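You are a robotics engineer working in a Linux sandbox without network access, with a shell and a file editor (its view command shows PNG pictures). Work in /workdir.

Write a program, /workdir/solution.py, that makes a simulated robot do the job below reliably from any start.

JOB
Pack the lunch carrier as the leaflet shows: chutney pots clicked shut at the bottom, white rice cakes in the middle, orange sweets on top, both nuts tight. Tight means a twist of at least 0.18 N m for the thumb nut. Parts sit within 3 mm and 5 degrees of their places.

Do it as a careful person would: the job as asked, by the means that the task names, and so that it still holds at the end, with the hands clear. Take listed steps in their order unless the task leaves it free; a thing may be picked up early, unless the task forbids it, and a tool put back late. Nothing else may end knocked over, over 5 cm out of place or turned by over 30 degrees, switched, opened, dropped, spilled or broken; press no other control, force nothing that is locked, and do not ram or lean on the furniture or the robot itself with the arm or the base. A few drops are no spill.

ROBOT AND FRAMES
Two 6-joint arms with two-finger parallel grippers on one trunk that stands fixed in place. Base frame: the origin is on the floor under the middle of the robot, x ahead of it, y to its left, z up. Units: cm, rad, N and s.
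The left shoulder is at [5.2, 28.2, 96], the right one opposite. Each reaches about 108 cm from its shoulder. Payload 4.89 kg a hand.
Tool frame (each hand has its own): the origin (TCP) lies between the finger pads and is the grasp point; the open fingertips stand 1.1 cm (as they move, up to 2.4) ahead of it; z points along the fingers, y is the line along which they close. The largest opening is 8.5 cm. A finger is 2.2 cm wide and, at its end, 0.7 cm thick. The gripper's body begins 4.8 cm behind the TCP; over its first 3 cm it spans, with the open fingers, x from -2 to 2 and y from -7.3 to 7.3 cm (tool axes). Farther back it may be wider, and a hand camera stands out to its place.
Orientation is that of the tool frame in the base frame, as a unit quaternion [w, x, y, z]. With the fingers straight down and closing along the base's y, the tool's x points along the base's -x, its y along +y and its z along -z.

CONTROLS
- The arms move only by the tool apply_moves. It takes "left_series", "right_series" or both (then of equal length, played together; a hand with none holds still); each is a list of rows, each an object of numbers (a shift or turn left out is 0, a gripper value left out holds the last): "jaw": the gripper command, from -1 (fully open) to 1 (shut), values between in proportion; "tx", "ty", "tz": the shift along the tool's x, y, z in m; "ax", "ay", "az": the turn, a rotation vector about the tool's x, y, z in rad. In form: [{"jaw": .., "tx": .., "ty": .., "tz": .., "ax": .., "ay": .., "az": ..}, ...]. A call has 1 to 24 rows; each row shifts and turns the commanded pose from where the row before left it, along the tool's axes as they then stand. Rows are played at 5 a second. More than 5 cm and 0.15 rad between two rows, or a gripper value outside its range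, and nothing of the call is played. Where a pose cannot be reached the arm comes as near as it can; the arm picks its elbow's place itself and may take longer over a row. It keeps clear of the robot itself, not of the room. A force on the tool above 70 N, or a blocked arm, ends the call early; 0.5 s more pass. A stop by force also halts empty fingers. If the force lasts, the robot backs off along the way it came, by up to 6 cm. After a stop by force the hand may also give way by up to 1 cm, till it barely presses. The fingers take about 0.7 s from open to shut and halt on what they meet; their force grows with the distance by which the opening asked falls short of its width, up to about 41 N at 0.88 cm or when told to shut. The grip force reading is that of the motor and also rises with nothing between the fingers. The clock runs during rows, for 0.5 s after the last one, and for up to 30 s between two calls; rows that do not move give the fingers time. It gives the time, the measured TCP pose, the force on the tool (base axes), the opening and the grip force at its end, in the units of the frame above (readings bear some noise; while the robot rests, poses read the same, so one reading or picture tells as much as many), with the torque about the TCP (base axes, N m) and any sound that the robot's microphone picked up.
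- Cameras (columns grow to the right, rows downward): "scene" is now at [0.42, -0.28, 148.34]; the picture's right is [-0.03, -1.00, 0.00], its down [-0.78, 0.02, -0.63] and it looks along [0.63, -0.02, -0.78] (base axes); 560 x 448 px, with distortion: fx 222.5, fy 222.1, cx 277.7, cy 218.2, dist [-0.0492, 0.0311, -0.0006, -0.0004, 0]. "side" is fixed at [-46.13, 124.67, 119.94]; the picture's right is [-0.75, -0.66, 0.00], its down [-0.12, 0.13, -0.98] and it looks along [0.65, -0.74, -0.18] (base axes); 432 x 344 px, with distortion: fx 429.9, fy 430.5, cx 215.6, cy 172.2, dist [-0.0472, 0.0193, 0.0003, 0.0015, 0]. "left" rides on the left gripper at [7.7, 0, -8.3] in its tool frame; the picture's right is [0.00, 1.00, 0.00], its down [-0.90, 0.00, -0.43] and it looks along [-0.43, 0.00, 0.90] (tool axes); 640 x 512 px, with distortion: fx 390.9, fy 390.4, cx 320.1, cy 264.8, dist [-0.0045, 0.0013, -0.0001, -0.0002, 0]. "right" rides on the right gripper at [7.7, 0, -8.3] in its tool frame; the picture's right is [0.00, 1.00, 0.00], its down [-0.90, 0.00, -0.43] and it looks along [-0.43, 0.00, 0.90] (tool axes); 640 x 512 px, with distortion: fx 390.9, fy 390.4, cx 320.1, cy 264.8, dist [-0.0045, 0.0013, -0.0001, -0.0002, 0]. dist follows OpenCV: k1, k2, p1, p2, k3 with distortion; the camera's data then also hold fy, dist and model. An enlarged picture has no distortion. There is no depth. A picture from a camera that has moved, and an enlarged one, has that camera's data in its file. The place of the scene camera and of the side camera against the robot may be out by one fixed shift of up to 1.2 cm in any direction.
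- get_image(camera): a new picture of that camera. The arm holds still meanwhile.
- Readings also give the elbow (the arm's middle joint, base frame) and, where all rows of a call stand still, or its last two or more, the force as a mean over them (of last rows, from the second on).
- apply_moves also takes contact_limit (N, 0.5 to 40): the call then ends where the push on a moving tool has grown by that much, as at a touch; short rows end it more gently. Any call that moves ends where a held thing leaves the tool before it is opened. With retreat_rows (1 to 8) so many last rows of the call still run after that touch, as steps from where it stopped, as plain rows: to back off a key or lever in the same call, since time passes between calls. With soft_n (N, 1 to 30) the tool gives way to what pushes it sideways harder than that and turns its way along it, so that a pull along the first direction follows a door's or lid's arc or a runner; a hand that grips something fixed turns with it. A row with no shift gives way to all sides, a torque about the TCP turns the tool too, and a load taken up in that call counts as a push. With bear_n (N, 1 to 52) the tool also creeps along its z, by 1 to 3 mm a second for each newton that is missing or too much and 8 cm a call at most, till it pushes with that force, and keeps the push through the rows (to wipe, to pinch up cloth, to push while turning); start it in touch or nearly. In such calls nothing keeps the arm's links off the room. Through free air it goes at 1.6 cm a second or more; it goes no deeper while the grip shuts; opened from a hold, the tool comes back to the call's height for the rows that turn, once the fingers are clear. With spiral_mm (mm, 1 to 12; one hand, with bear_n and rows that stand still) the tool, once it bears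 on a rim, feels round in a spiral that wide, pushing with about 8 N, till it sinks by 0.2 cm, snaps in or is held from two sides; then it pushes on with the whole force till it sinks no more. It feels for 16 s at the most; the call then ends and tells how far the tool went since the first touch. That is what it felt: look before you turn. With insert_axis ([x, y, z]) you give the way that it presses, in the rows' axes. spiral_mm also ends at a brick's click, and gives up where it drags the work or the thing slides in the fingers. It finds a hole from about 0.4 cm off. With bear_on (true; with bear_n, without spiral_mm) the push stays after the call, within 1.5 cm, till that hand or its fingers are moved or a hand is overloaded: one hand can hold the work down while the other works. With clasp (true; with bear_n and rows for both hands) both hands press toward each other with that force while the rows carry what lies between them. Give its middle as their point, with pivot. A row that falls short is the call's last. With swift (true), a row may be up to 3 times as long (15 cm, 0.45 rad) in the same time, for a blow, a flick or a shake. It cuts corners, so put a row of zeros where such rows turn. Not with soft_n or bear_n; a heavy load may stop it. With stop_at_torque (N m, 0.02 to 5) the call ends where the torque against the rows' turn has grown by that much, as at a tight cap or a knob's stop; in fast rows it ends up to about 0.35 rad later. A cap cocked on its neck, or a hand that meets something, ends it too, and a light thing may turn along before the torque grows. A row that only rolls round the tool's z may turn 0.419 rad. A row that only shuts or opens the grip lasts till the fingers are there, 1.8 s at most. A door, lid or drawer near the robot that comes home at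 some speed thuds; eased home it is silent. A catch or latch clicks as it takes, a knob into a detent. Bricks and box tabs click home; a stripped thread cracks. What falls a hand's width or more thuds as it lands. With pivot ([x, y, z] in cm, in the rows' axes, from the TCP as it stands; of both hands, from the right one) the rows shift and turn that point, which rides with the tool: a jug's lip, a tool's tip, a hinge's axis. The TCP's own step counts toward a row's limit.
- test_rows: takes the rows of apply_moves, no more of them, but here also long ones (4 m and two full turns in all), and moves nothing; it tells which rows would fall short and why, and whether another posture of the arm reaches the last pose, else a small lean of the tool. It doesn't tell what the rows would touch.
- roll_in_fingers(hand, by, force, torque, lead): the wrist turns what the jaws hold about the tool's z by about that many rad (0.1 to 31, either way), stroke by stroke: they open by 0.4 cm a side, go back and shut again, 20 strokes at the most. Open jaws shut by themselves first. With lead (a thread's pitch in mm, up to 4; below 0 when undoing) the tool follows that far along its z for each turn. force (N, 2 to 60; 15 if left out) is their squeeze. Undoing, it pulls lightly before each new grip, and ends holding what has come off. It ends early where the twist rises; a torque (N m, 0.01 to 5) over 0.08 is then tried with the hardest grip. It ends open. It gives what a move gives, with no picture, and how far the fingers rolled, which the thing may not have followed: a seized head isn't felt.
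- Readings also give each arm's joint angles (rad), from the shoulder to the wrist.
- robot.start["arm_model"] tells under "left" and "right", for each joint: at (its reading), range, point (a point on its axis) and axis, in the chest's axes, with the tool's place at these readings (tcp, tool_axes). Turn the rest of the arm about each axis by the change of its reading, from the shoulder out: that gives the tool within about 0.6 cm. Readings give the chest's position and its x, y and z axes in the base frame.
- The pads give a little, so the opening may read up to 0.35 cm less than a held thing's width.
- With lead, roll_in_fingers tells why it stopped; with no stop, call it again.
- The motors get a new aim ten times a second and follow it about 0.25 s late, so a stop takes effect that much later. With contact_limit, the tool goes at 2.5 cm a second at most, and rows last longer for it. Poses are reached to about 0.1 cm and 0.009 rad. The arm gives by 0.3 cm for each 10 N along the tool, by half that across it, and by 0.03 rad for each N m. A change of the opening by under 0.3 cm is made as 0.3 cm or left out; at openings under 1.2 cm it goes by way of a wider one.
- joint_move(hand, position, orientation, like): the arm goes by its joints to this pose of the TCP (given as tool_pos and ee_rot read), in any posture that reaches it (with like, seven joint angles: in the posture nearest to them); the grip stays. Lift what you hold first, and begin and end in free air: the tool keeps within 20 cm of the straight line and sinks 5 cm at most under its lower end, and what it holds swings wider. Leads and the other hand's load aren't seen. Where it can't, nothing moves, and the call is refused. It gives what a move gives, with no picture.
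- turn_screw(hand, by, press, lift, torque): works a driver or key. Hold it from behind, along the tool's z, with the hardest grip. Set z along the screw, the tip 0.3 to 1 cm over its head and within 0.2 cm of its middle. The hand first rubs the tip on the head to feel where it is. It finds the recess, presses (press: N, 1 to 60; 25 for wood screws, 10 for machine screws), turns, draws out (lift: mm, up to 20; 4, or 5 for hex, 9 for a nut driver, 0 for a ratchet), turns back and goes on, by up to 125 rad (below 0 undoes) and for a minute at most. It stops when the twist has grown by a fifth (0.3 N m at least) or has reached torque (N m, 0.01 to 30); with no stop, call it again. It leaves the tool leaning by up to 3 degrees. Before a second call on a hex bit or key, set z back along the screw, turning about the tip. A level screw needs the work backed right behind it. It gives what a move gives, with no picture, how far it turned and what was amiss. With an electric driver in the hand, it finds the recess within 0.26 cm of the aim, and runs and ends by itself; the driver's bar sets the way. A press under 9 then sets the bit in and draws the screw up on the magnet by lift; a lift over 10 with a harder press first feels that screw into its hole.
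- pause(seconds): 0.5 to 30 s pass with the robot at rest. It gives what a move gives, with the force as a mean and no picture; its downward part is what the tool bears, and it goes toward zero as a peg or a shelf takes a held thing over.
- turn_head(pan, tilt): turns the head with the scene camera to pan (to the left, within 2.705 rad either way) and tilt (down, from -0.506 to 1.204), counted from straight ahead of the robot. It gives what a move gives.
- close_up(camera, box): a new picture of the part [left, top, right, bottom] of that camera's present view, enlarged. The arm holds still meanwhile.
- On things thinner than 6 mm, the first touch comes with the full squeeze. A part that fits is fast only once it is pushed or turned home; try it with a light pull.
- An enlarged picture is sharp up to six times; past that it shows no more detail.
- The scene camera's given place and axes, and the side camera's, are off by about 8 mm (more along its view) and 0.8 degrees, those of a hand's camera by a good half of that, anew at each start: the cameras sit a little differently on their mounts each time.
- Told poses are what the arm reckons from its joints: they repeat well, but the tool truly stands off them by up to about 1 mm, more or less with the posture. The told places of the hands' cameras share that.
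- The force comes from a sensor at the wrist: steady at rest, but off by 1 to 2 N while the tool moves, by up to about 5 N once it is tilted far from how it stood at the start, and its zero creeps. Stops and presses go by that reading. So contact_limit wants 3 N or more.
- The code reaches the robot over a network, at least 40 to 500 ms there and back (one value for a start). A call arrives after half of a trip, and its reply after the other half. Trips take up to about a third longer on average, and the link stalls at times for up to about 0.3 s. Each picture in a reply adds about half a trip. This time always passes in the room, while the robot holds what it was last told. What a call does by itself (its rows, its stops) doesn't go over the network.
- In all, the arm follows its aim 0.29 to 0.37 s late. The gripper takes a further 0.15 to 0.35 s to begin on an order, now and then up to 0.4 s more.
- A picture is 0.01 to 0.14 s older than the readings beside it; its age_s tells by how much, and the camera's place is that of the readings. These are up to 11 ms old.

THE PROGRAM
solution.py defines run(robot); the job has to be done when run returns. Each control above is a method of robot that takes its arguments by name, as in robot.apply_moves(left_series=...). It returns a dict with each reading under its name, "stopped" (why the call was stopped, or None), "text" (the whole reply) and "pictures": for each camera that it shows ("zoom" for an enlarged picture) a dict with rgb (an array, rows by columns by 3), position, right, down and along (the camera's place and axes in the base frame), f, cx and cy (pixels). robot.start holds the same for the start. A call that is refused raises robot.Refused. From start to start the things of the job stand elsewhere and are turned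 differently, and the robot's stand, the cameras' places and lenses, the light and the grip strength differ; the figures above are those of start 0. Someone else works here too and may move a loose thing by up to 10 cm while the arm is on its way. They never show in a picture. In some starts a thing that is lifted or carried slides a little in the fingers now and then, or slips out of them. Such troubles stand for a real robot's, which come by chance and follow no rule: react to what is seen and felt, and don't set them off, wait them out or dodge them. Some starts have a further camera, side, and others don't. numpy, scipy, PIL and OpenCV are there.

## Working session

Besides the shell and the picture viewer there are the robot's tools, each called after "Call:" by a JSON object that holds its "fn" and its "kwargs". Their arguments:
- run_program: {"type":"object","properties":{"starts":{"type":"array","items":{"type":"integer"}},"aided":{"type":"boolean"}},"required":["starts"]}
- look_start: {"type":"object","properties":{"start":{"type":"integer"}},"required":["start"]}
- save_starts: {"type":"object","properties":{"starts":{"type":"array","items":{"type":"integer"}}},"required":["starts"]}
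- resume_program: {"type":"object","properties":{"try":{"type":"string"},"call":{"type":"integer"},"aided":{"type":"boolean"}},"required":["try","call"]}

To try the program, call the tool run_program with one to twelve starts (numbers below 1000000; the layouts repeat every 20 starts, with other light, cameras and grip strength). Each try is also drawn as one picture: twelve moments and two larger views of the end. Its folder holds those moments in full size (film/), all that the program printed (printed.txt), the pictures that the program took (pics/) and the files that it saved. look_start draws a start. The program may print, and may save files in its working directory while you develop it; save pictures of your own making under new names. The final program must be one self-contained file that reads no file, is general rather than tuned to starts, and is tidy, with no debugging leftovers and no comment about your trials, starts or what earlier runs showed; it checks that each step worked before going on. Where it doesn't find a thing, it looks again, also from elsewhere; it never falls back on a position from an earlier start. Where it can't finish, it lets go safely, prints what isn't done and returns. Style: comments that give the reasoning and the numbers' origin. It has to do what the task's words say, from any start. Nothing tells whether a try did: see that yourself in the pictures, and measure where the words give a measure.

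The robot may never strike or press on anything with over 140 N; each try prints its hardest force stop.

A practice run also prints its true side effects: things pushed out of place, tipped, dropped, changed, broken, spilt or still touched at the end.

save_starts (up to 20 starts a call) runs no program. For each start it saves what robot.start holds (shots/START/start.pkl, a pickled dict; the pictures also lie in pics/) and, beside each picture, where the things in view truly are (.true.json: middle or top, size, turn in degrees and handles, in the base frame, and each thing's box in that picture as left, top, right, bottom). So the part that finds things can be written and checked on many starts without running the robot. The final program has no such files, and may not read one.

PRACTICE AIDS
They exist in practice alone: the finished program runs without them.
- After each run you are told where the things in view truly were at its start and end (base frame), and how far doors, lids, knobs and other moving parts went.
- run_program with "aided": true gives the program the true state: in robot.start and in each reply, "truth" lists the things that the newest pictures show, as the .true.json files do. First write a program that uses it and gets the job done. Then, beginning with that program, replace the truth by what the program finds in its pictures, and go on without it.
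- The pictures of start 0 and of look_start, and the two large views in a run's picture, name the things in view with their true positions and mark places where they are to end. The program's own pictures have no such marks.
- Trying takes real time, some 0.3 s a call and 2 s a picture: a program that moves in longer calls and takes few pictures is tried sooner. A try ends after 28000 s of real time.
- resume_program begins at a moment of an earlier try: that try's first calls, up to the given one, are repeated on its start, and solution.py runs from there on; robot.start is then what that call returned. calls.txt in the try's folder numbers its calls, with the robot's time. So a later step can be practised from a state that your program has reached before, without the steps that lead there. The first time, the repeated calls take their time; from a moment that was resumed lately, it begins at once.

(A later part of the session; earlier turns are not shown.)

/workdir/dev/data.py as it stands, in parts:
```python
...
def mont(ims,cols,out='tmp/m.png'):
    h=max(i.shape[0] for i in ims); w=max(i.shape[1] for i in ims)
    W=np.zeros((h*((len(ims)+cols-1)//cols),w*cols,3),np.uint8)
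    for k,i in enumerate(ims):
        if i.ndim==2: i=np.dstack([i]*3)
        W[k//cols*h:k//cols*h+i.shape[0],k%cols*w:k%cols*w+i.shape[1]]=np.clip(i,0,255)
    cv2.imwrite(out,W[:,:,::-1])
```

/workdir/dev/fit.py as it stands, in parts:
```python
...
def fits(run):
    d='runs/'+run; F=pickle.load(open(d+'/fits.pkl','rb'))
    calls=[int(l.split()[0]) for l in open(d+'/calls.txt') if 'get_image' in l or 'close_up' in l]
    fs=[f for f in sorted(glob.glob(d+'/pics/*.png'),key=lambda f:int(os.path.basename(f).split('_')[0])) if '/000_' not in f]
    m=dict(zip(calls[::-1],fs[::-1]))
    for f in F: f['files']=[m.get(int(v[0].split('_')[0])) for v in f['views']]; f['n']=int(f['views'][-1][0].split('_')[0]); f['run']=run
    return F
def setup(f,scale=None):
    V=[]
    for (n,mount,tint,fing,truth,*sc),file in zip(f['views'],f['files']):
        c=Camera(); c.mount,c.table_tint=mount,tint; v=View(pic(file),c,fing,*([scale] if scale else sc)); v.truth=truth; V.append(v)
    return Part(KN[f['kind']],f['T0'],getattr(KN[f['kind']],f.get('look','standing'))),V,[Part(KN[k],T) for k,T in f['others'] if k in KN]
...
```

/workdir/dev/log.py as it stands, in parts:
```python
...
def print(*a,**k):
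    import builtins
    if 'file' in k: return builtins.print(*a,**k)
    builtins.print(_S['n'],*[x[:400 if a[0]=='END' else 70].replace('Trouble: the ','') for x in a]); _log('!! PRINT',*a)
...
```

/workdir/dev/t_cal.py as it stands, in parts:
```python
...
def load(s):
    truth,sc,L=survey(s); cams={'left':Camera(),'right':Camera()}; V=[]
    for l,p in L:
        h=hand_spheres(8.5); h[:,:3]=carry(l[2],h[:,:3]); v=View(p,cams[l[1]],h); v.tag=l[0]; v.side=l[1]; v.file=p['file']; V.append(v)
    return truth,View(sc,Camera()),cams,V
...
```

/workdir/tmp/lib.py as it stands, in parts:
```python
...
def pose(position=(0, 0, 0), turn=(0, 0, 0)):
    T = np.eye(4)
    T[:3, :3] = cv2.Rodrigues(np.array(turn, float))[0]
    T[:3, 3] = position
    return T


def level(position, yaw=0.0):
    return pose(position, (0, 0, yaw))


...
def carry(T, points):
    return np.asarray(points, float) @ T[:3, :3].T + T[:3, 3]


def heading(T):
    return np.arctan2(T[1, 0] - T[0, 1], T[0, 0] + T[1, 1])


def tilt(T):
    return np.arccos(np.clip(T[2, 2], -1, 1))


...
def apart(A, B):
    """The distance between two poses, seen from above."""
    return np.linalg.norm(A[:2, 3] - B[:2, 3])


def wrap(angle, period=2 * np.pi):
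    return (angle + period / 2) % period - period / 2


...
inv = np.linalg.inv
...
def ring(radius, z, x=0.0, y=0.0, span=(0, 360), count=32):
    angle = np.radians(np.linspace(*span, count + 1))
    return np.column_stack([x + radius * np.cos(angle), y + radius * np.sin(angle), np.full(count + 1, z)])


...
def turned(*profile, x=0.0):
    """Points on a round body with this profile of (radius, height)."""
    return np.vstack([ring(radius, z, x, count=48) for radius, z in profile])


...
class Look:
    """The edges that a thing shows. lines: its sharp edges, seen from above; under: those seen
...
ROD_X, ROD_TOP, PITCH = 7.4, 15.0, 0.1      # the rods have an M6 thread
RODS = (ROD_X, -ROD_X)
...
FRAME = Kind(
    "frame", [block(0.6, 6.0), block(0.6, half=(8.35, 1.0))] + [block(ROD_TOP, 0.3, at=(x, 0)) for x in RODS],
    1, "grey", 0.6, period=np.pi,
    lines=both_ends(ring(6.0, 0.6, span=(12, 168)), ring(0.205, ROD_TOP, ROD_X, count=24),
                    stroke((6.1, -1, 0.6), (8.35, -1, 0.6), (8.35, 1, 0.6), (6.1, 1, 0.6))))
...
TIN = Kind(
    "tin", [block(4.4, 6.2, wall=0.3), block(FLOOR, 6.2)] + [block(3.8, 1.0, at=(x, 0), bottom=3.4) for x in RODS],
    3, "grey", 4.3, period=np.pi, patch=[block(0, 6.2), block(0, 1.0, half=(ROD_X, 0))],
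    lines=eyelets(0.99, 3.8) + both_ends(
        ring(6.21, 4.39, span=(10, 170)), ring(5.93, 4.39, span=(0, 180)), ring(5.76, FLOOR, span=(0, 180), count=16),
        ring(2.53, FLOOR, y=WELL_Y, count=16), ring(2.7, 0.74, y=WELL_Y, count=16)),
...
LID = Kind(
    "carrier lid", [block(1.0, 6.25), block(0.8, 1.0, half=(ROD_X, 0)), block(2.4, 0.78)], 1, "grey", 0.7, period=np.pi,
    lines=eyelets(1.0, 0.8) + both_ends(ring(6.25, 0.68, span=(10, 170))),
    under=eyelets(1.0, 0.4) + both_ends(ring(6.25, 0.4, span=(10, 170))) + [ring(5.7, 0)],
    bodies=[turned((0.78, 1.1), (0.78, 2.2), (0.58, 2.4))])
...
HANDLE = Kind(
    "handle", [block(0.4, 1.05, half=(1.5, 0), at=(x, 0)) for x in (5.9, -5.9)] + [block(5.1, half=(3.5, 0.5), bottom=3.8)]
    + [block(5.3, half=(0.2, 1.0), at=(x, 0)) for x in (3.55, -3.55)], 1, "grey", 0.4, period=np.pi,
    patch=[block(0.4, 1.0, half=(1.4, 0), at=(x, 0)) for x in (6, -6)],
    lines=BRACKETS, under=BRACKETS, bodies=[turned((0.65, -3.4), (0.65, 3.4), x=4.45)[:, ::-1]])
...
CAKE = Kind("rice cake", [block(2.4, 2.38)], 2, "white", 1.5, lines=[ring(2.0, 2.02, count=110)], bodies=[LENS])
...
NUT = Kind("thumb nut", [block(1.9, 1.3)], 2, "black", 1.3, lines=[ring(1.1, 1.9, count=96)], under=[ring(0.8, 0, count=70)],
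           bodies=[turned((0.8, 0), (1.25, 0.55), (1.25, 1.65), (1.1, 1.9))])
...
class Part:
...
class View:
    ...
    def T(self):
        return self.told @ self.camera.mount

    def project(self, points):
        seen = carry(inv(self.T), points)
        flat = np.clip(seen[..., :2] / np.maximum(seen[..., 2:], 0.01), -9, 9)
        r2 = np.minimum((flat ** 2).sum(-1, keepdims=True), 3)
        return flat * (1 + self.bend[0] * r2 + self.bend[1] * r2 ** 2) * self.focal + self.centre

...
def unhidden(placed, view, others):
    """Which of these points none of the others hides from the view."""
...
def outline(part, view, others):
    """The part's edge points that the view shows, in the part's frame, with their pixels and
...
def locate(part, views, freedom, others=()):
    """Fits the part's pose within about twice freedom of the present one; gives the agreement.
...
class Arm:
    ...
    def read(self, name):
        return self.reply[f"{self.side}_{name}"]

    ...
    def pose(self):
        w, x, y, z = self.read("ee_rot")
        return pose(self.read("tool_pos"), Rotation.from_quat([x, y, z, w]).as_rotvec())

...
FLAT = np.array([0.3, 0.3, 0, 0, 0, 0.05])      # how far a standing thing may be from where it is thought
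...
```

View /workdir/tmp/m.png

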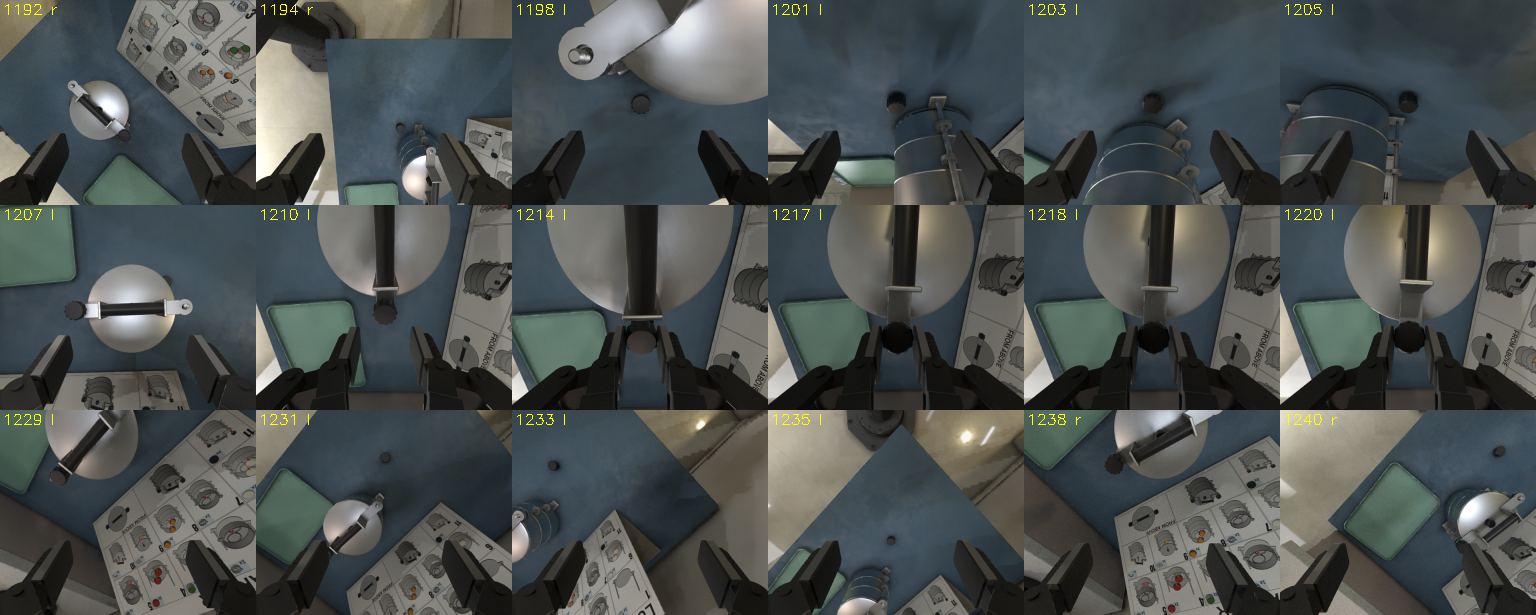

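```bash
cd /workdir && cat > dev/t_rod.py <<'EOF'
import sys; sys.path.insert(0,'dev')
from fit import *
ENDS=lambda d:[turned((0.3,ROD_TOP-d),(0.3,ROD_TOP-0.1),(0.205,ROD_TOP),x=x) for x in RODS]
L={'ring':FRAME.standing,'body':Look(FRAME.standing.lines,ENDS(1.5))}
runs=[d[5:] for d in sorted(glob.glob('runs/04[5-9]_*')+glob.glob('runs/05[078]_*')) if os.path.exists(d+'/fits.pkl')]
R=[]
for run in runs[int(sys.argv[1])::2]:
    F=fits(run)
    for f in F:
        if f['kind']!='frame' or f['by'] not in('put','inspect') or None in f['files']: continue
        p,V,O=setup(f); th=[o for o in O if o.kind in(TIN,LID,HANDLE) and apart(o.T,p.T)<1 and o.T[2,3]-p.T[2,3]<14]
        if not th: continue
        top=max(th,key=lambda o:o.T[2,3]); nuts=[o for o in O if o.kind is NUT and 13<o.T[2,3]-p.T[2,3]<15.5]
        if len(nuts)>1 or top.kind is not HANDLE and np.random.rand()>.25: continue
        C=level((*top.T[:2,3],p.T[2,3]),heading(p.T)+wrap(heading(top.T)-heading(p.T),np.pi))
        tips=np.array([(x,0,ROD_TOP) for x in RODS]); vis=unhidden(carry(p.T,tips),V[0],O)
        rel=lambda T:(carry(inv(C)@T,tips)-tips)[vis][:,:2]
        r=dict(run=run,n=f['n'],by=f['by'],top=top.kind.name,h=round(top.T[2,3]-p.T[2,3]),nuts=len(nuts),vis=vis,old=(f['q'],rel(f['T'])),prior=rel(p.T),C=C)
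        t=[t for t in V[0].truth or [] if t['name']=='carrier frame']
        if t: r['true']=rel(level((*t[0]['centre'][:2],p.T[2,3]),heading(p.T)+wrap(np.radians(t[0]['yaw'])-heading(p.T),np.pi)))
        for k,look in L.items():
            r[k]=[]
            for d in ((0,0),(.12,.12),(-.12,.12),(0,-.17)):
                q=Part(FRAME,C@pose((*d,0)),look); a=locate(q,V,FLAT/3,O); r[k].append((a,rel(q.T)))
        R.append(r)
pickle.dump(R,open('tmp/rod%s.pkl'%sys.argv[1],'wb'))
EOF
export OMP_NUM_THREADS=1; timeout 560 python3 dev/t_rod.py 0 & timeout 560 python3 dev/t_rod.py 1; wait
cat > tmp/t4.py <<'EOF'
import pickle,numpy as np,collections
R=sum((pickle.load(open('tmp/rod%d.pkl'%k,'rb')) for k in(0,1)),[]); G=collections.defaultdict(list)
for r in R:
    if r['vis'].any(): G[r['by'],r['h'],r['nuts']].append(r)
N=lambda x:np.linalg.norm(x,axis=1).max()
for g,rs in sorted(G.items()):
    print(g,len(rs),'logged seen %.2f'%np.mean([r['old'][0]>.6 for r in rs]),end='')
    for k in [k for k in rs[0] if isinstance(rs[0][k],list)]:
        q=np.array([r[k][0][0] for r in rs]); un=np.mean([N(x[1]-r[k][0][1])>.08 for r in rs for x in r[k][1:]]); off=[N(r[k][0][1]) for r in rs]
        print(' | %s q10 %.2f q50 %.2f unstable %.2f off90 %.2f max %.2f vsold>.08 %.2f'%(k,*np.percentile(q,(10,50)),un,np.percentile(off,90),max(off),np.mean([N(r[k][0][1]-r['old'][1])>.08 for r in rs])),end='')
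    print()
EOF
python3 tmp/t4.py
```

```text
('inspect', 1, 0) 48 logged seen 0.90 | ring q10 0.62 q50 0.77 unstable 0.03 off90 0.14 max 0.15 vsold>.08 0.00 | body q10 0.71 q50 0.77 unstable 0.00 off90 0.13 max 0.15 vsold>.08 0.06
('inspect', 5, 0) 20 logged seen 0.85 | ring q10 0.61 q50 0.73 unstable 0.13 off90 0.15 max 0.16 vsold>.08 0.10 | body q10 0.68 q50 0.76 unstable 0.00 off90 0.15 max 0.15 vsold>.08 0.00
('inspect', 9, 0) 16 logged seen 0.88 | ring q10 0.60 q50 0.76 unstable 0.06 off90 0.10 max 0.12 vsold>.08 0.00 | body q10 0.56 q50 0.70 unstable 0.04 off90 0.13 max 0.13 vsold>.08 0.00
('inspect', 13, 0) 5 logged seen 0.80 | ring q10 0.59 q50 0.76 unstable 0.27 off90 0.12 max 0.12 vsold>.08 0.20 | body q10 0.69 q50 0.80 unstable 0.13 off90 0.11 max 0.11 vsold>.08 0.20
('inspect', 14, 0) 24 logged seen 1.00 | ring q10 0.76 q50 0.86 unstable 0.21 off90 0.15 max 0.17 vsold>.08 0.21 | body q10 0.74 q50 0.86 unstable 0.01 off90 0.13 max 0.15 vsold>.08 0.00
('inspect', 14, 1) 63 logged seen 0.73 | ring q10 0.44 q50 0.78 unstable 0.34 off90 0.14 max 0.55 vsold>.08 0.33 | body q10 0.47 q50 0.86 unstable 0.15 off90 0.14 max 0.60 vsold>.08 0.32
('put', 1, 0) 5 logged seen 1.00 | ring q10 0.76 q50 0.83 unstable 0.00 off90 0.13 max 0.16 vsold>.08 0.00 | body q10 0.78 q50 0.83 unstable 0.00 off90 0.13 max 0.15 vsold>.08 0.00
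('put', 5, 0) 7 logged seen 1.00 | ring q10 0.67 q50 0.80 unstable 0.00 off90 0.09 max 0.10 vsold>.08 0.00 | body q10 0.70 q50 0.79 unstable 0.00 off90 0.09 max 0.10 vsold>.08 0.00
('put', 9, 0) 7 logged seen 0.71 | ring q10 0.57 q50 0.59 unstable 0.00 off90 0.11 max 0.12 vsold>.08 0.00 | body q10 0.55 q50 0.60 unstable 0.10 off90 0.11 max 0.12 vsold>.08 0.14
('put', 14, 0) 24 logged seen 0.92 | ring q10 0.70 q50 0.80 unstable 0.10 off90 0.14 max 0.18 vsold>.08 0.00 | body q10 0.59 q50 0.75 unstable 0.15 off90 0.14 max 0.19 vsold>.08 0.00
('put', 14, 1) 27 logged seen 0.70 | ring q10 0.66 q50 0.74 unstable 0.20 off90 0.23 max 0.26 vsold>.08 0.22 | body q10 0.66 q50 0.80 unstable 0.01 off90 0.18 max 0.22 vsold>.08 0.26
```

```bash
cd /workdir && cat > tmp/t5.py <<'EOF'
import sys; sys.path.insert(0,'dev')
from fit import *
R=sum((pickle.load(open('tmp/rod%d.pkl'%k,'rb')) for k in(0,1)),[]); N=lambda x:np.linalg.norm(x,axis=1).max(); ims=[]
for r in R:
    if r['h']<13 or not r['vis'].any(): continue
    b=r['body']
    if not(any(N(x[1]-b[0][1])>.08 for x in b[1:]) or N(b[0][1]-r['old'][1])>.08 or b[0][0]<.6 or N(b[0][1])>.2): continue
    f=[f for f in fits(r['run']) if f['n']==r['n'] and f['kind']=='frame'][0]; p,V,O=setup(f); v=V[0]
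    x=np.array(RODS)[r['vis']][0]; P=carry(r['C'],(x,0,ROD_TOP)); Rr=int(1.1*390/np.linalg.norm(v.T[:3,3]-P)); S=150
    c=v.project(P).astype(int); im=cv2.copyMakeBorder(v.rgb,Rr,Rr,Rr,Rr,0)[c[1]:c[1]+2*Rr,c[0]:c[0]+2*Rr]; k=S/(2*Rr); im=cv2.resize(im,(S,S),interpolation=cv2.INTER_CUBIC)
    for d,col in ((r['old'][1][0],(255,0,0)),(b[0][1][0],(0,255,0))):
        for px in v.project(carry(r['C'],ring(.205,ROD_TOP,x+d[0],y=d[1],count=12))): cv2.circle(im,tuple(np.int32((px-c+Rr+.5)*k).tolist()),1,col,-1)
    cv2.putText(im,'%s %s%d %.2f'%(r['run'][-2:],r['by'][0],r['n'],b[0][0]),(2,12),0,.42,(255,255,0),1); ims.append(im)
print(len(ims)); mont(ims[:50],10)
EOF
OMP_NUM_THREADS=1 python3 tmp/t5.py
```

```text
49
```

View /workdir/tmp/m.png

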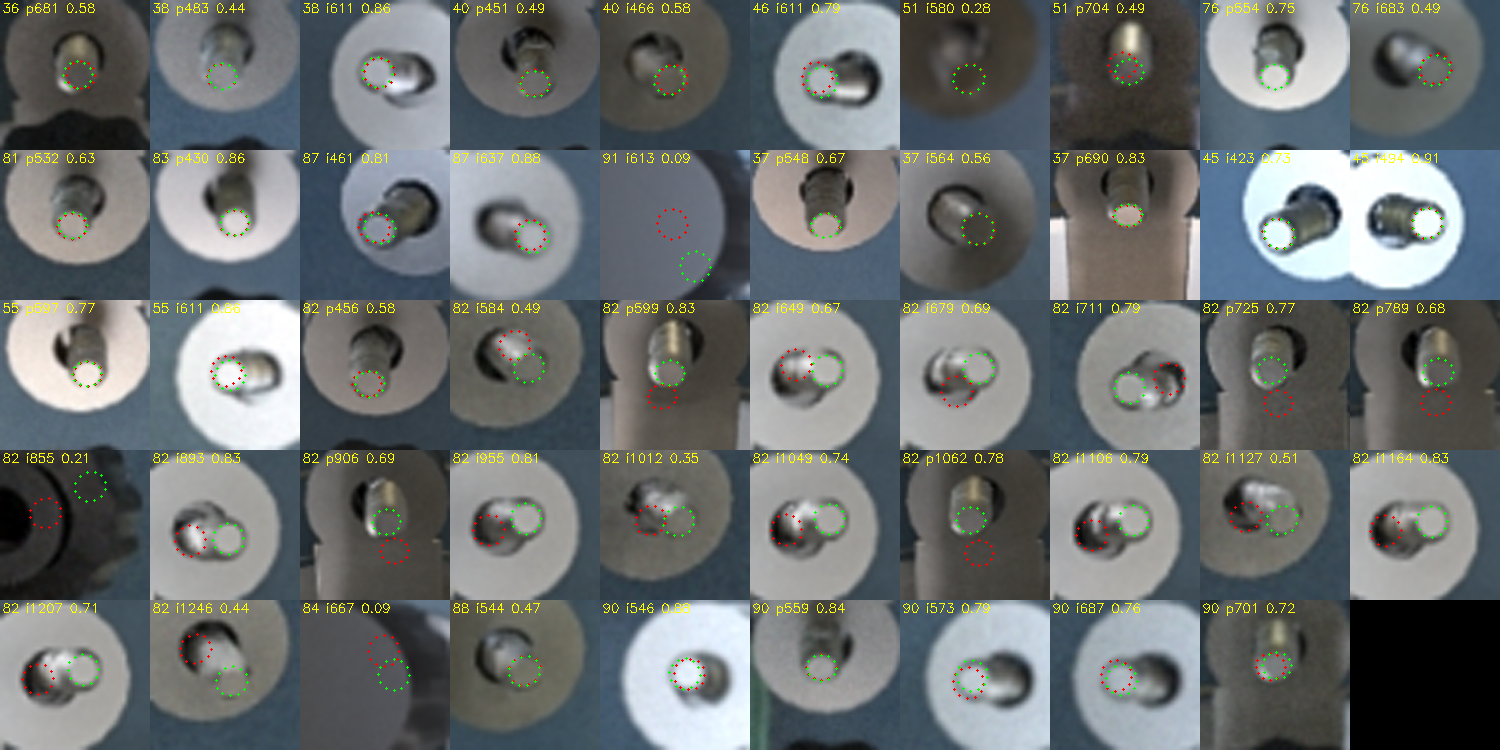

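```bash
cd /workdir && sed -n 5,43p src/e_plan.py; cat > tmp/t6.py <<'EOF'
import sys; sys.path.insert(0,'dev')
from fit import *
import re,collections
runs=[d[5:] for d in sorted(glob.glob('runs/04*')+glob.glob('runs/05[078]_*')) if os.path.exists(d+'/fits.pkl')]
Q=[];C=collections.Counter(); ims=[]
for run in runs:
    F=fits(run)
    for f in F:
        if f['kind']=='thumb nut' and f['by']=='confirm' and f['q']<.6: Q.append('%s:%d q%.2f d%.2f'%(run[-2:],f['n'],f['q'],apart(f['T'],f['T0'])))
        if f['kind'] in('rice cake','sweet') and f['by']=='search' and len(f['views'])<=4 and not(run=='058_start80' and f['n']>340):
            print(run,f['n'],f['kind'],f['T'][:3,3].round(1),'t%d q%.2f'%(np.degrees(tilt(f['T'])),f['q']))
            if run=='058_start80' and f['n']==284:
                p,V,O=setup(f)
                for T in (f['T'],level((68.7,18.7,74)),pose((68.7,18.7,76.4),(np.pi,0,0))):
                    q=Part(CAKE,T,CAKE.fallen)
                    if T is not f['T']: print(' refit',locate(q,V,(.3,.3,.1,0,0,0),O),q.middle)
                    for v in V:
                        R=55; c=v.project(q.middle).astype(int); im=cv2.resize(v.rgb[c[1]-R:c[1]+R,c[0]-R:c[0]+R],(275,275),interpolation=cv2.INTER_CUBIC)
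                        for px in outline(q,v,O)[1][::2]: cv2.circle(im,tuple(np.int32((px-c+R+.5)*2.5).tolist()),1,(255,0,0),-1)
                        ims.append(im)
    for part in re.split('PUT ',open(f'runs/{run}/log.txt').read()):
        if part[:2] in('14','15'): C[len(re.findall(r"limit': 3}",part.split('placed')[0])),run=='058_start82']+=1
print(*Q,sep=' | '); print(C); mont(ims,4)
EOF
OMP_NUM_THREADS=1 python3 tmp/t6.py
```

```text
class Grip:
    """Openings of the jaws: wide on the way down, asked to hold, the part's width (give or take spread),
    and loose to let go inside the carrier. tip is the fingertips' height above the part's underside."""

    def __init__(self, wide, asked, width, loose, tip, y=0.0, yaws=(0.0, np.pi), spread=0.25):
        self.wide, self.asked, self.width, self.spread, self.loose = wide, asked, width, spread, loose
        self.tip, self.y, self.yaws = tip, y, yaws

    def tool(self, yaw, lean):
        """The tool's pose in the part's frame. A leaning finger (2.2 wide) dips one corner, so
        it is raised by that much and grips nearer to that corner."""
        aside = np.clip(2 * lean, -0.6, 0.6)
        height = self.tip + (1.1 - abs(aside)) * np.sin(abs(lean))
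        return hand_pose((0, self.y, height), yaw, lean) @ pose((-aside, 0, -fingertip(self.width)))


class Pinch(Grip):
    """A grip for a fallen part: across the y of any of the places, which are poses in the
    part's frame, with the hand coming from any side."""

    def __init__(self, wide, asked, width, places, **options):
        super().__init__(wide, asked, width, wide, 0, **options)
        self.places = np.array(places)

    def tools(self):
        turns = [pose(turn=(0, lean, 0)) @ pose((aside, 0, 0.4 - fingertip(self.width)))
                 for lean in ROUND for aside in (-0.6, 0, 0.6)]
        return (self.places[:, None] @ np.array(turns)).reshape(-1, 4, 4)


def all_round(*heights, y=0.0):
    return [level((0, 0, z), yaw) @ pose((0, y, 0)) for z in heights for yaw in ROUND]


def either_way(*points, yaw=0.0):
    return [level(point, yaw + turn) for point in points for turn in (0, np.pi)]


ROUND = np.radians(np.arange(0, 360, 10))
040_start32 324 rice cake [ 77.7 -28.   74.5] t0 q0.90
050_start37 285 rice cake [ 85.4 -33.8  74.4] t0 q0.90
050_start37 296 rice cake [85.7 13.6 76.8] t114 q0.41
050_start37 348 rice cake [ 78.3 -35.6  75. ] t21 q0.74
050_start37 376 rice cake [53.2 -0.1 74.1] t0 q0.86
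050_start48 364 sweet [ 82.6 -30.   74.4] t1 q0.94
058_start80 284 rice cake [68.9 19.4 74.2] t7 q0.68
 refit 0.4679144385026738 [68.82 19.27 75.38]
 refit 0.6774193548387096 [68.79 19.27 75.39]
058_start80 333 rice cake [68.9 19.3 74.2] t7 q0.68
058_start89 396 sweet [ 81.4 -26.2  74.4] t2 q0.88
21:600 q0.08 d0.21 | 22:551 q0.06 d0.13 | 23:503 q0.06 d0.14 | 24:514 q0.03 d0.05 | 26:492 q0.06 d0.10 | 27:531 q0.11 d0.32 | 30:472 q0.32 d0.94 | 31:549 q0.03 d0.79 | 32:551 q0.03 d0.06 | 33:590 q0.05 d0.16 | 34:543 q0.32 d0.97 | 35:475 q0.07 d0.05 | 36:554 q0.25 d0.99 | 37:564 q0.14 d0.51 | 38:498 q0.07 d0.12 | 39:471 q0.06 d0.12 | 39:723 q0.57 d0.11 | 39:723 q0.54 d0.09 | 40:466 q0.06 d0.96 | 45:551 q0.32 d0.91 | 46:497 q0.31 d0.96 | 46:752 q0.55 d0.31 | 46:752 q0.57 d0.13 | 47:515 q0.08 d0.07 | 48:506 q0.06 d0.09 | 49:497 q0.07 d0.11 | 51:580 q0.04 d0.72 | 55:611 q0.06 d0.15 | 76:569 q0.32 d0.94 | 81:546 q0.08 d0.11 | 81:685 q0.59 d0.25 | 82:471 q0.30 d0.94 | 82:649 q0.34 d0.88 | 82:775 q0.53 d0.90 | 82:834 q0.48 d0.43 | 82:855 q0.33 d0.16 | 82:955 q0.32 d0.57 | 82:976 q0.36 d0.88 | 82:1012 q0.34 d0.90 | 82:1106 q0.31 d0.57 | 82:1127 q0.13 d0.15 | 82:1246 q0.15 d0.21 | 83:444 q0.06 d0.15 | 84:526 q0.06 d0.06 | 85:537 q0.06 d0.11 | 86:470 q0.04 d0.09 | 86:725 q0.52 d0.15 | 87:522 q0.29 d0.92 | 88:544 q0.09 d0.44 | 89:539 q0.06 d0.08 | 90:573 q0.03 d0.34 | 91:473 q0.06 d0.11
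Counter({(1, False): 74, (8, True): 4, (0, True): 4, (0, False): 1, (3, False): 1, (1, True): 1, (6, True): 1})
```

View /workdir/tmp/m.png

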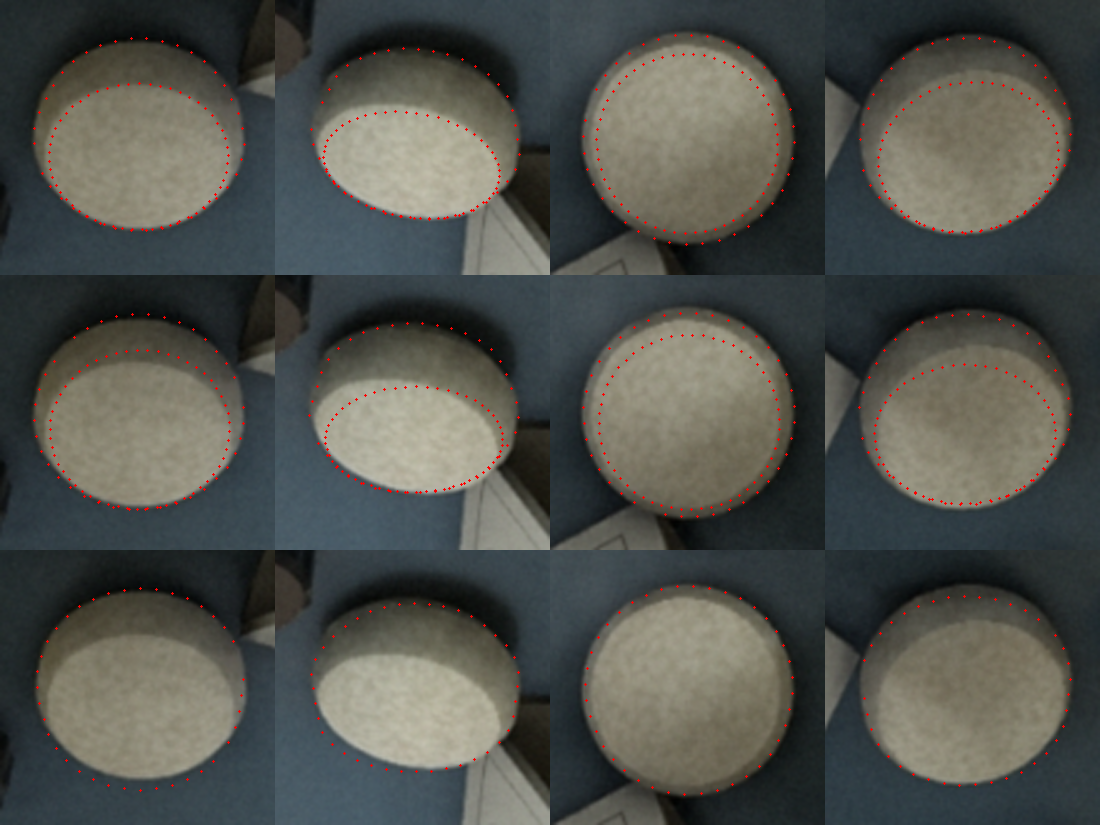

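```bash
cd /workdir && wc -l src/* && cat src/a_head.py src/b_parts.py
```

```text
   81 src/a_head.py
  178 src/b_parts.py
  293 src/c_vision.py
  124 src/c_vsearch.py
  165 src/d_arm.py
  196 src/e_plan.py
  284 src/f_job.py
  454 src/g_pack.py
 1775 total
"""Packs a three-tier lunch carrier in the order of its leaflet.

Lengths are in cm, angles in rad, forces in N. A pose is a 4 x 4 matrix in the base frame.
"""
import contextlib
import functools
import itertools

import cv2
import numpy as np
from scipy.spatial.transform import Rotation


class Trouble(Exception):
    """A step did not go as planned; the text says what was seen or felt."""


# ---------------------------------------------------------------- poses

def pose(position=(0, 0, 0), turn=(0, 0, 0)):
    T = np.eye(4)
    T[:3, :3] = cv2.Rodrigues(np.array(turn, float))[0]
    T[:3, 3] = position
    return T


def level(position, yaw=0.0):
    return pose(position, (0, 0, yaw))


def raised(T, height):
    return pose((0, 0, height)) @ T


def carry(T, points):
    return np.asarray(points, float) @ T[:3, :3].T + T[:3, 3]


def heading(T):
    return np.arctan2(T[1, 0] - T[0, 1], T[0, 0] + T[1, 1])


def tilt(T):
    return np.arccos(np.clip(T[2, 2], -1, 1))


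def turn_of(T):
    return Rotation.from_matrix(T[:3, :3]).as_rotvec()


def apart(A, B):
    """The distance between two poses, seen from above."""
    return np.linalg.norm(A[:2, 3] - B[:2, 3])


def wrap(angle, period=2 * np.pi):
    return (angle + period / 2) % period - period / 2


def plan_grid(middle, reach, z, cell):
    """Level points round middle; rows run along y and columns along x."""
    steps = np.arange(-int(reach / cell), int(reach / cell) + 1) * cell
    x, y = np.meshgrid(middle[0] + steps, middle[1] + steps)
    return np.dstack([x, y, np.full_like(x, z)])


def unit(vectors):
    return vectors / (np.linalg.norm(vectors, axis=-1, keepdims=True) + 1e-12)


def first(items):
    return items[0]


inv = np.linalg.inv
FINGERS_DOWN = np.diag([-1.0, 1, -1, 1])


def hand_pose(position, yaw, lean=0.0):
    """At yaw 0 the camera is on the robot's side; a lean points the fingers away from it."""
    return level(position, yaw) @ pose(turn=(0, -lean, 0)) @ FINGERS_DOWN


# ---------------------------------------------------------------- shapes of the things
# Sizes are those of the real parts, measured in close-up pictures. Each part's origin is the
# middle of its underside, with x along the line of the two rods.

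def ring(radius, z, x=0.0, y=0.0, span=(0, 360), count=32):
    angle = np.radians(np.linspace(*span, count + 1))
    return np.column_stack([x + radius * np.cos(angle), y + radius * np.sin(angle), np.full(count + 1, z)])


def stroke(*corners, count=8):
    return np.vstack([np.linspace(a, b, count, endpoint=False) for a, b in zip(corners, corners[1:])] + [corners[-1]])


def both_ends(*lines):
    return [line * flip for line in lines for flip in ((1, 1, 1), (-1, -1, 1))]


def turned(*profile, x=0.0):
    """Points on a round body with this profile of (radius, height)."""
    return np.vstack([ring(radius, z, x, count=48) for radius, z in profile])


def eyelets(outer, z):
    return both_ends(ring(outer, z, ROD_X, span=(-110, 110), count=20), ring(0.4, z, ROD_X, count=16))


def block(top, radius=0.0, half=(0, 0), at=(0, 0), bottom=0.0, wall=np.inf):
    """An upright prism over a rectangle that is widened by radius (so also a cylinder);
    with a wall thickness it is hollow."""
    return (*at, *half, radius, bottom, top, wall)


def depth_outside(blocks, points):
    """Signed distance of points from the nearest of some blocks; flat points ignore height."""
    nearest = np.inf
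    for x, y, half_x, half_y, radius, bottom, top, wall in blocks:
        x, y = np.abs(points[..., 0] - x) - half_x, np.abs(points[..., 1] - y) - half_y
        depth = outside_corner(x, y) - radius
        depth = np.maximum(depth, -depth - wall)
        if points.shape[-1] == 3:
            depth = outside_corner(depth, np.maximum(points[..., 2] - top, bottom - points[..., 2]))
        nearest = np.minimum(nearest, depth)
    return nearest


def outside_corner(a, b):
    return np.where((a > 0) & (b > 0), np.sqrt(a * a + b * b), np.maximum(a, b))


class Look:
    """The edges that a thing shows. lines: its sharp edges, seen from above; under: those seen
    from below. bodies: its convex pieces, whose outline depends on the view."""

    def __init__(self, lines=(), bodies=(), under=()):
        self.lines, self.bodies, self.under = list(lines), list(bodies), list(under if under or bodies else lines)


class Kind:
    """blocks: its bulk. colour, at the height patch_z and within the outline of patch, marks it from
    afar. period: the turn after which it looks the same (0 if round). walls: bodies of steel, which
    mirror the table while the thing stands, and so are of use only for a fallen one."""

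    def __init__(self, name, blocks, count=1, colour=None, patch_z=0.0, patch=None, period=0.0, walls=(), **edges):
        self.name, self.blocks, self.count, self.period = name, blocks, count, period
        self.colour, self.patch_z, self.patch = colour, patch_z, patch or blocks
        self.standing = self.held = Look(**edges)
        self.fallen = Look(self.standing.lines, self.standing.bodies + list(walls), self.standing.under)
        self.height = max(b[6] for b in blocks)
        self.radius = max(np.hypot(abs(b[0]) + b[2], abs(b[1]) + b[3]) + b[4] for b in blocks)

    def bulk(self):
        """Points about 1 cm apart that fill it."""
        layers = np.linspace(0.3, self.height - 0.3, int(self.height + 0.8))
        grid = np.vstack([plan_grid((0, 0), self.radius, z, 1.0) for z in layers])
        return grid[depth_outside(self.blocks, grid) < 0.27]


ROD_X, ROD_TOP, PITCH = 7.4, 15.0, 0.1      # the rods have an M6 thread
RODS = (ROD_X, -ROD_X)
WELL_Y, FLOOR = 3.0, 0.4        # a tin's two wells; the floor's height in a tin and in the tray

FRAME = Kind(
    "frame", [block(0.6, 6.0), block(0.6, half=(8.35, 1.0))] + [block(ROD_TOP, 0.3, at=(x, 0)) for x in RODS],
    1, "grey", 0.6, period=np.pi,
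    lines=both_ends(ring(6.0, 0.6, span=(12, 168)), ring(0.205, ROD_TOP, ROD_X, count=24),
                    stroke((6.1, -1, 0.6), (8.35, -1, 0.6), (8.35, 1, 0.6), (6.1, 1, 0.6))))
BARE_RODS = Look(both_ends(ring(0.205, ROD_TOP, ROD_X, count=8)), [turned((0.3, 5), (0.3, ROD_TOP), x=x) for x in RODS])
TIN = Kind(
    "tin", [block(4.4, 6.2, wall=0.3), block(FLOOR, 6.2)] + [block(3.8, 1.0, at=(x, 0), bottom=3.4) for x in RODS],
    3, "grey", 4.3, period=np.pi, patch=[block(0, 6.2), block(0, 1.0, half=(ROD_X, 0))],
    lines=eyelets(0.99, 3.8) + both_ends(
        ring(6.21, 4.39, span=(10, 170)), ring(5.93, 4.39, span=(0, 180)), ring(5.76, FLOOR, span=(0, 180), count=16),
        ring(2.53, FLOOR, y=WELL_Y, count=16), ring(2.7, 0.74, y=WELL_Y, count=16)),
    under=eyelets(0.99, 3.4) + [ring(5.6, 0), ring(6.2, 0.35)], walls=[turned((6.2, 0.35), (6.2, 4.4))])
LID = Kind(
    "carrier lid", [block(1.0, 6.25), block(0.8, 1.0, half=(ROD_X, 0)), block(2.4, 0.78)], 1, "grey", 0.7, period=np.pi,
    lines=eyelets(1.0, 0.8) + both_ends(ring(6.25, 0.68, span=(10, 170))),
    under=eyelets(1.0, 0.4) + both_ends(ring(6.25, 0.4, span=(10, 170))) + [ring(5.7, 0)],
    bodies=[turned((0.78, 1.1), (0.78, 2.2), (0.58, 2.4))])
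BRACKETS = eyelets(1.1, 0.4) + both_ends(*[stroke((6.6, y, 0.4), (3.7, y, 0.4), (3.7, y, 5.2)) for y in (0.98, -0.98)],
                                         *[stroke((x, -1, 5.27), (x, 1, 5.27), count=6) for x in (3.44, 3.71)])
HANDLE = Kind(
    "handle", [block(0.4, 1.05, half=(1.5, 0), at=(x, 0)) for x in (5.9, -5.9)] + [block(5.1, half=(3.5, 0.5), bottom=3.8)]
    + [block(5.3, half=(0.2, 1.0), at=(x, 0)) for x in (3.55, -3.55)], 1, "grey", 0.4, period=np.pi,
    patch=[block(0.4, 1.0, half=(1.4, 0), at=(x, 0)) for x in (6, -6)],
    lines=BRACKETS, under=BRACKETS, bodies=[turned((0.65, -3.4), (0.65, 3.4), x=4.45)[:, ::-1]])
POT = Kind("chutney pot", [block(2.7, 2.0)], 2, "chutney", 2.5, lines=[ring(2.0, 2.7, count=24), ring(1.85, 2.7, count=72)],
           under=[ring(1.75, 0)], walls=[turned((1.75, 0), (2.0, 0.27), (2.0, 2.7))])
CAP = Kind("pot lid", [block(1.2, 2.3)], 2, "red", 0.7, lines=[ring(2.3, 1.1)],
           under=[ring(2.28, 0.02), ring(2.07, 0.02)], bodies=[turned((2.28, 0.02), (2.3, 1.1), (2.2, 1.2))])
# From above, an empty well has the outline of a cake; the crease round the cake's top tells them apart.
LENS = turned((1.4, 0), (2.2, 0.37), (2.4, 1.43), (2.03, 2.02), (1.4, 2.27), (0.1, 2.4))
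CAKE = Kind("rice cake", [block(2.4, 2.38)], 2, "white", 1.5, lines=[ring(2.0, 2.02, count=110)], bodies=[LENS])
CAKE.held = Look(bodies=[LENS * (1, 0.94, 1)])      # the fingers squeeze it a little
BALL = [(1.74 * np.cos(a), 1.56 + 1.74 * np.sin(a)) for a in np.linspace(-0.08, 1.4, 12)]      # it sits in a paper cup
SWEET = Kind("sweet", [block(3.3, 2.08)], 2, "orange", 1.7, bodies=[turned(*BALL), turned((1.68, 0), (2.05, 1.3), *BALL)])
NUT = Kind("thumb nut", [block(1.9, 1.3)], 2, "black", 1.3, lines=[ring(1.1, 1.9, count=96)], under=[ring(0.8, 0, count=70)],
           bodies=[turned((0.8, 0), (1.25, 0.55), (1.25, 1.65), (1.1, 1.9))])
TRAY = Kind(
    "tray", [block(FLOOR, 1.5, half=(11, 7.5)), block(1.2, 1.5, half=(11, 7.5), wall=1.0)], 1, "not blue", 1.0, period=np.pi,
    lines=both_ends(stroke((10.5, 9, 1), (-10.5, 9, 1), count=24), stroke((12.5, -7, 1), (12.5, 7, 1), count=24)))
# The leaflet is a board that leans back on a stand; its bulk is modelled as a flight of steps.
LEAFLET = Kind(
    "leaflet", [block(3 * k + 2, half=(21, 9.5 - 0.83 * k), at=(0, 9.5 + 0.83 * k)) for k in range(10)],
    1, "grey", 0.5, period=2 * np.pi, patch=[block(0, half=(21, 5), at=(0, 5))],
    lines=[stroke((-21, 15.1, 27), (-21, 0, 0.55), (21, 0, 0.55), (21, 15.1, 27), count=32)])
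KINDS = [LEAFLET, TRAY, TIN, FRAME, LID, HANDLE, CAP, SWEET, CAKE, POT, NUT]


class Part:
    def __init__(self, kind, T, look=None):
        self.kind, self.T, self.look = kind, T, look or kind.standing

    @property
    def middle(self):
        return carry(self.T, (0, 0, self.kind.height / 2))

    def distance(self, points):
        return depth_outside(self.kind.blocks, carry(inv(self.T), points))

    def beside(self, points):
        """Like distance, but seen along its own z."""
        return depth_outside(self.kind.blocks, carry(inv(self.T), points)[..., :2])


def in_leaflet(kind, middles, known):
    """Whether a part would be inside the leaflet's stand. So little of it would show there that any edge fits."""
    return sum((other.beside(middles) < -kind.radius / 2 for other in known if other.kind is LEAFLET), 0 * middles[..., 0]) > 0


# ---------------------------------------------------------------- shape of the hand

def beads(a, b, radius):
    """A bar from a to b as a row of spheres (x, y, z, radius)."""
    count = int(np.linalg.norm(np.subtract(b, a)) / max(radius, 0.6)) + 2
    return np.column_stack([np.linspace(a, b, count), np.full(count, radius)])


def fingertip(width):
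    """How far the tips stand ahead of the TCP: the fingers swing on links of 5.7 cm."""
    return np.sqrt(5.715 ** 2 - (width / 2 - 0.49) ** 2) - 3.25


def hand_spheres(width):
    """The gripper at this opening in its tool frame: pads, their holders, links, body, camera."""
    y, z = width / 2, fingertip(width)
    knuckle = (0, np.interp(width, (0, 5.4), (5.6, 6.3)), -6.6 - 0.28 * width)
    finger = np.vstack(
        [beads((x, y + 0.35, z - 0.3), (x, y + 0.35, z - 3.5), 0.37) for x in (-0.8, 0, 0.8)]
        + [beads((x, y + 0.9, z - 1.05), (x, y + 0.9, z - 4), 0.42) for x in (-0.4, 0.4)]
        + [beads((x, y + 0.7, z - 4.45), (x, 1.3, -8), 0.7) for x in (-1.15, 0, 1.15)]
        + [beads((-0.75, y + 2.5, z - 5.05), (0.75, y + 2.5, z - 5.05), 0.7),
           beads((0, y + 2.4, z - 5.3), knuckle, 0.9), beads((0, 0.5, -7), (0, 2.5, -8.5), 2.1)])
    return np.vstack([finger, finger * (1, -1, 1, 1), beads((0, 0, -12.5), (0, 0, -25), 4.3),
                      beads((-4, 0, -9.5), (-4, 0, -11), 2.0), [(8, 0, -10.05, 2.2)]])
```

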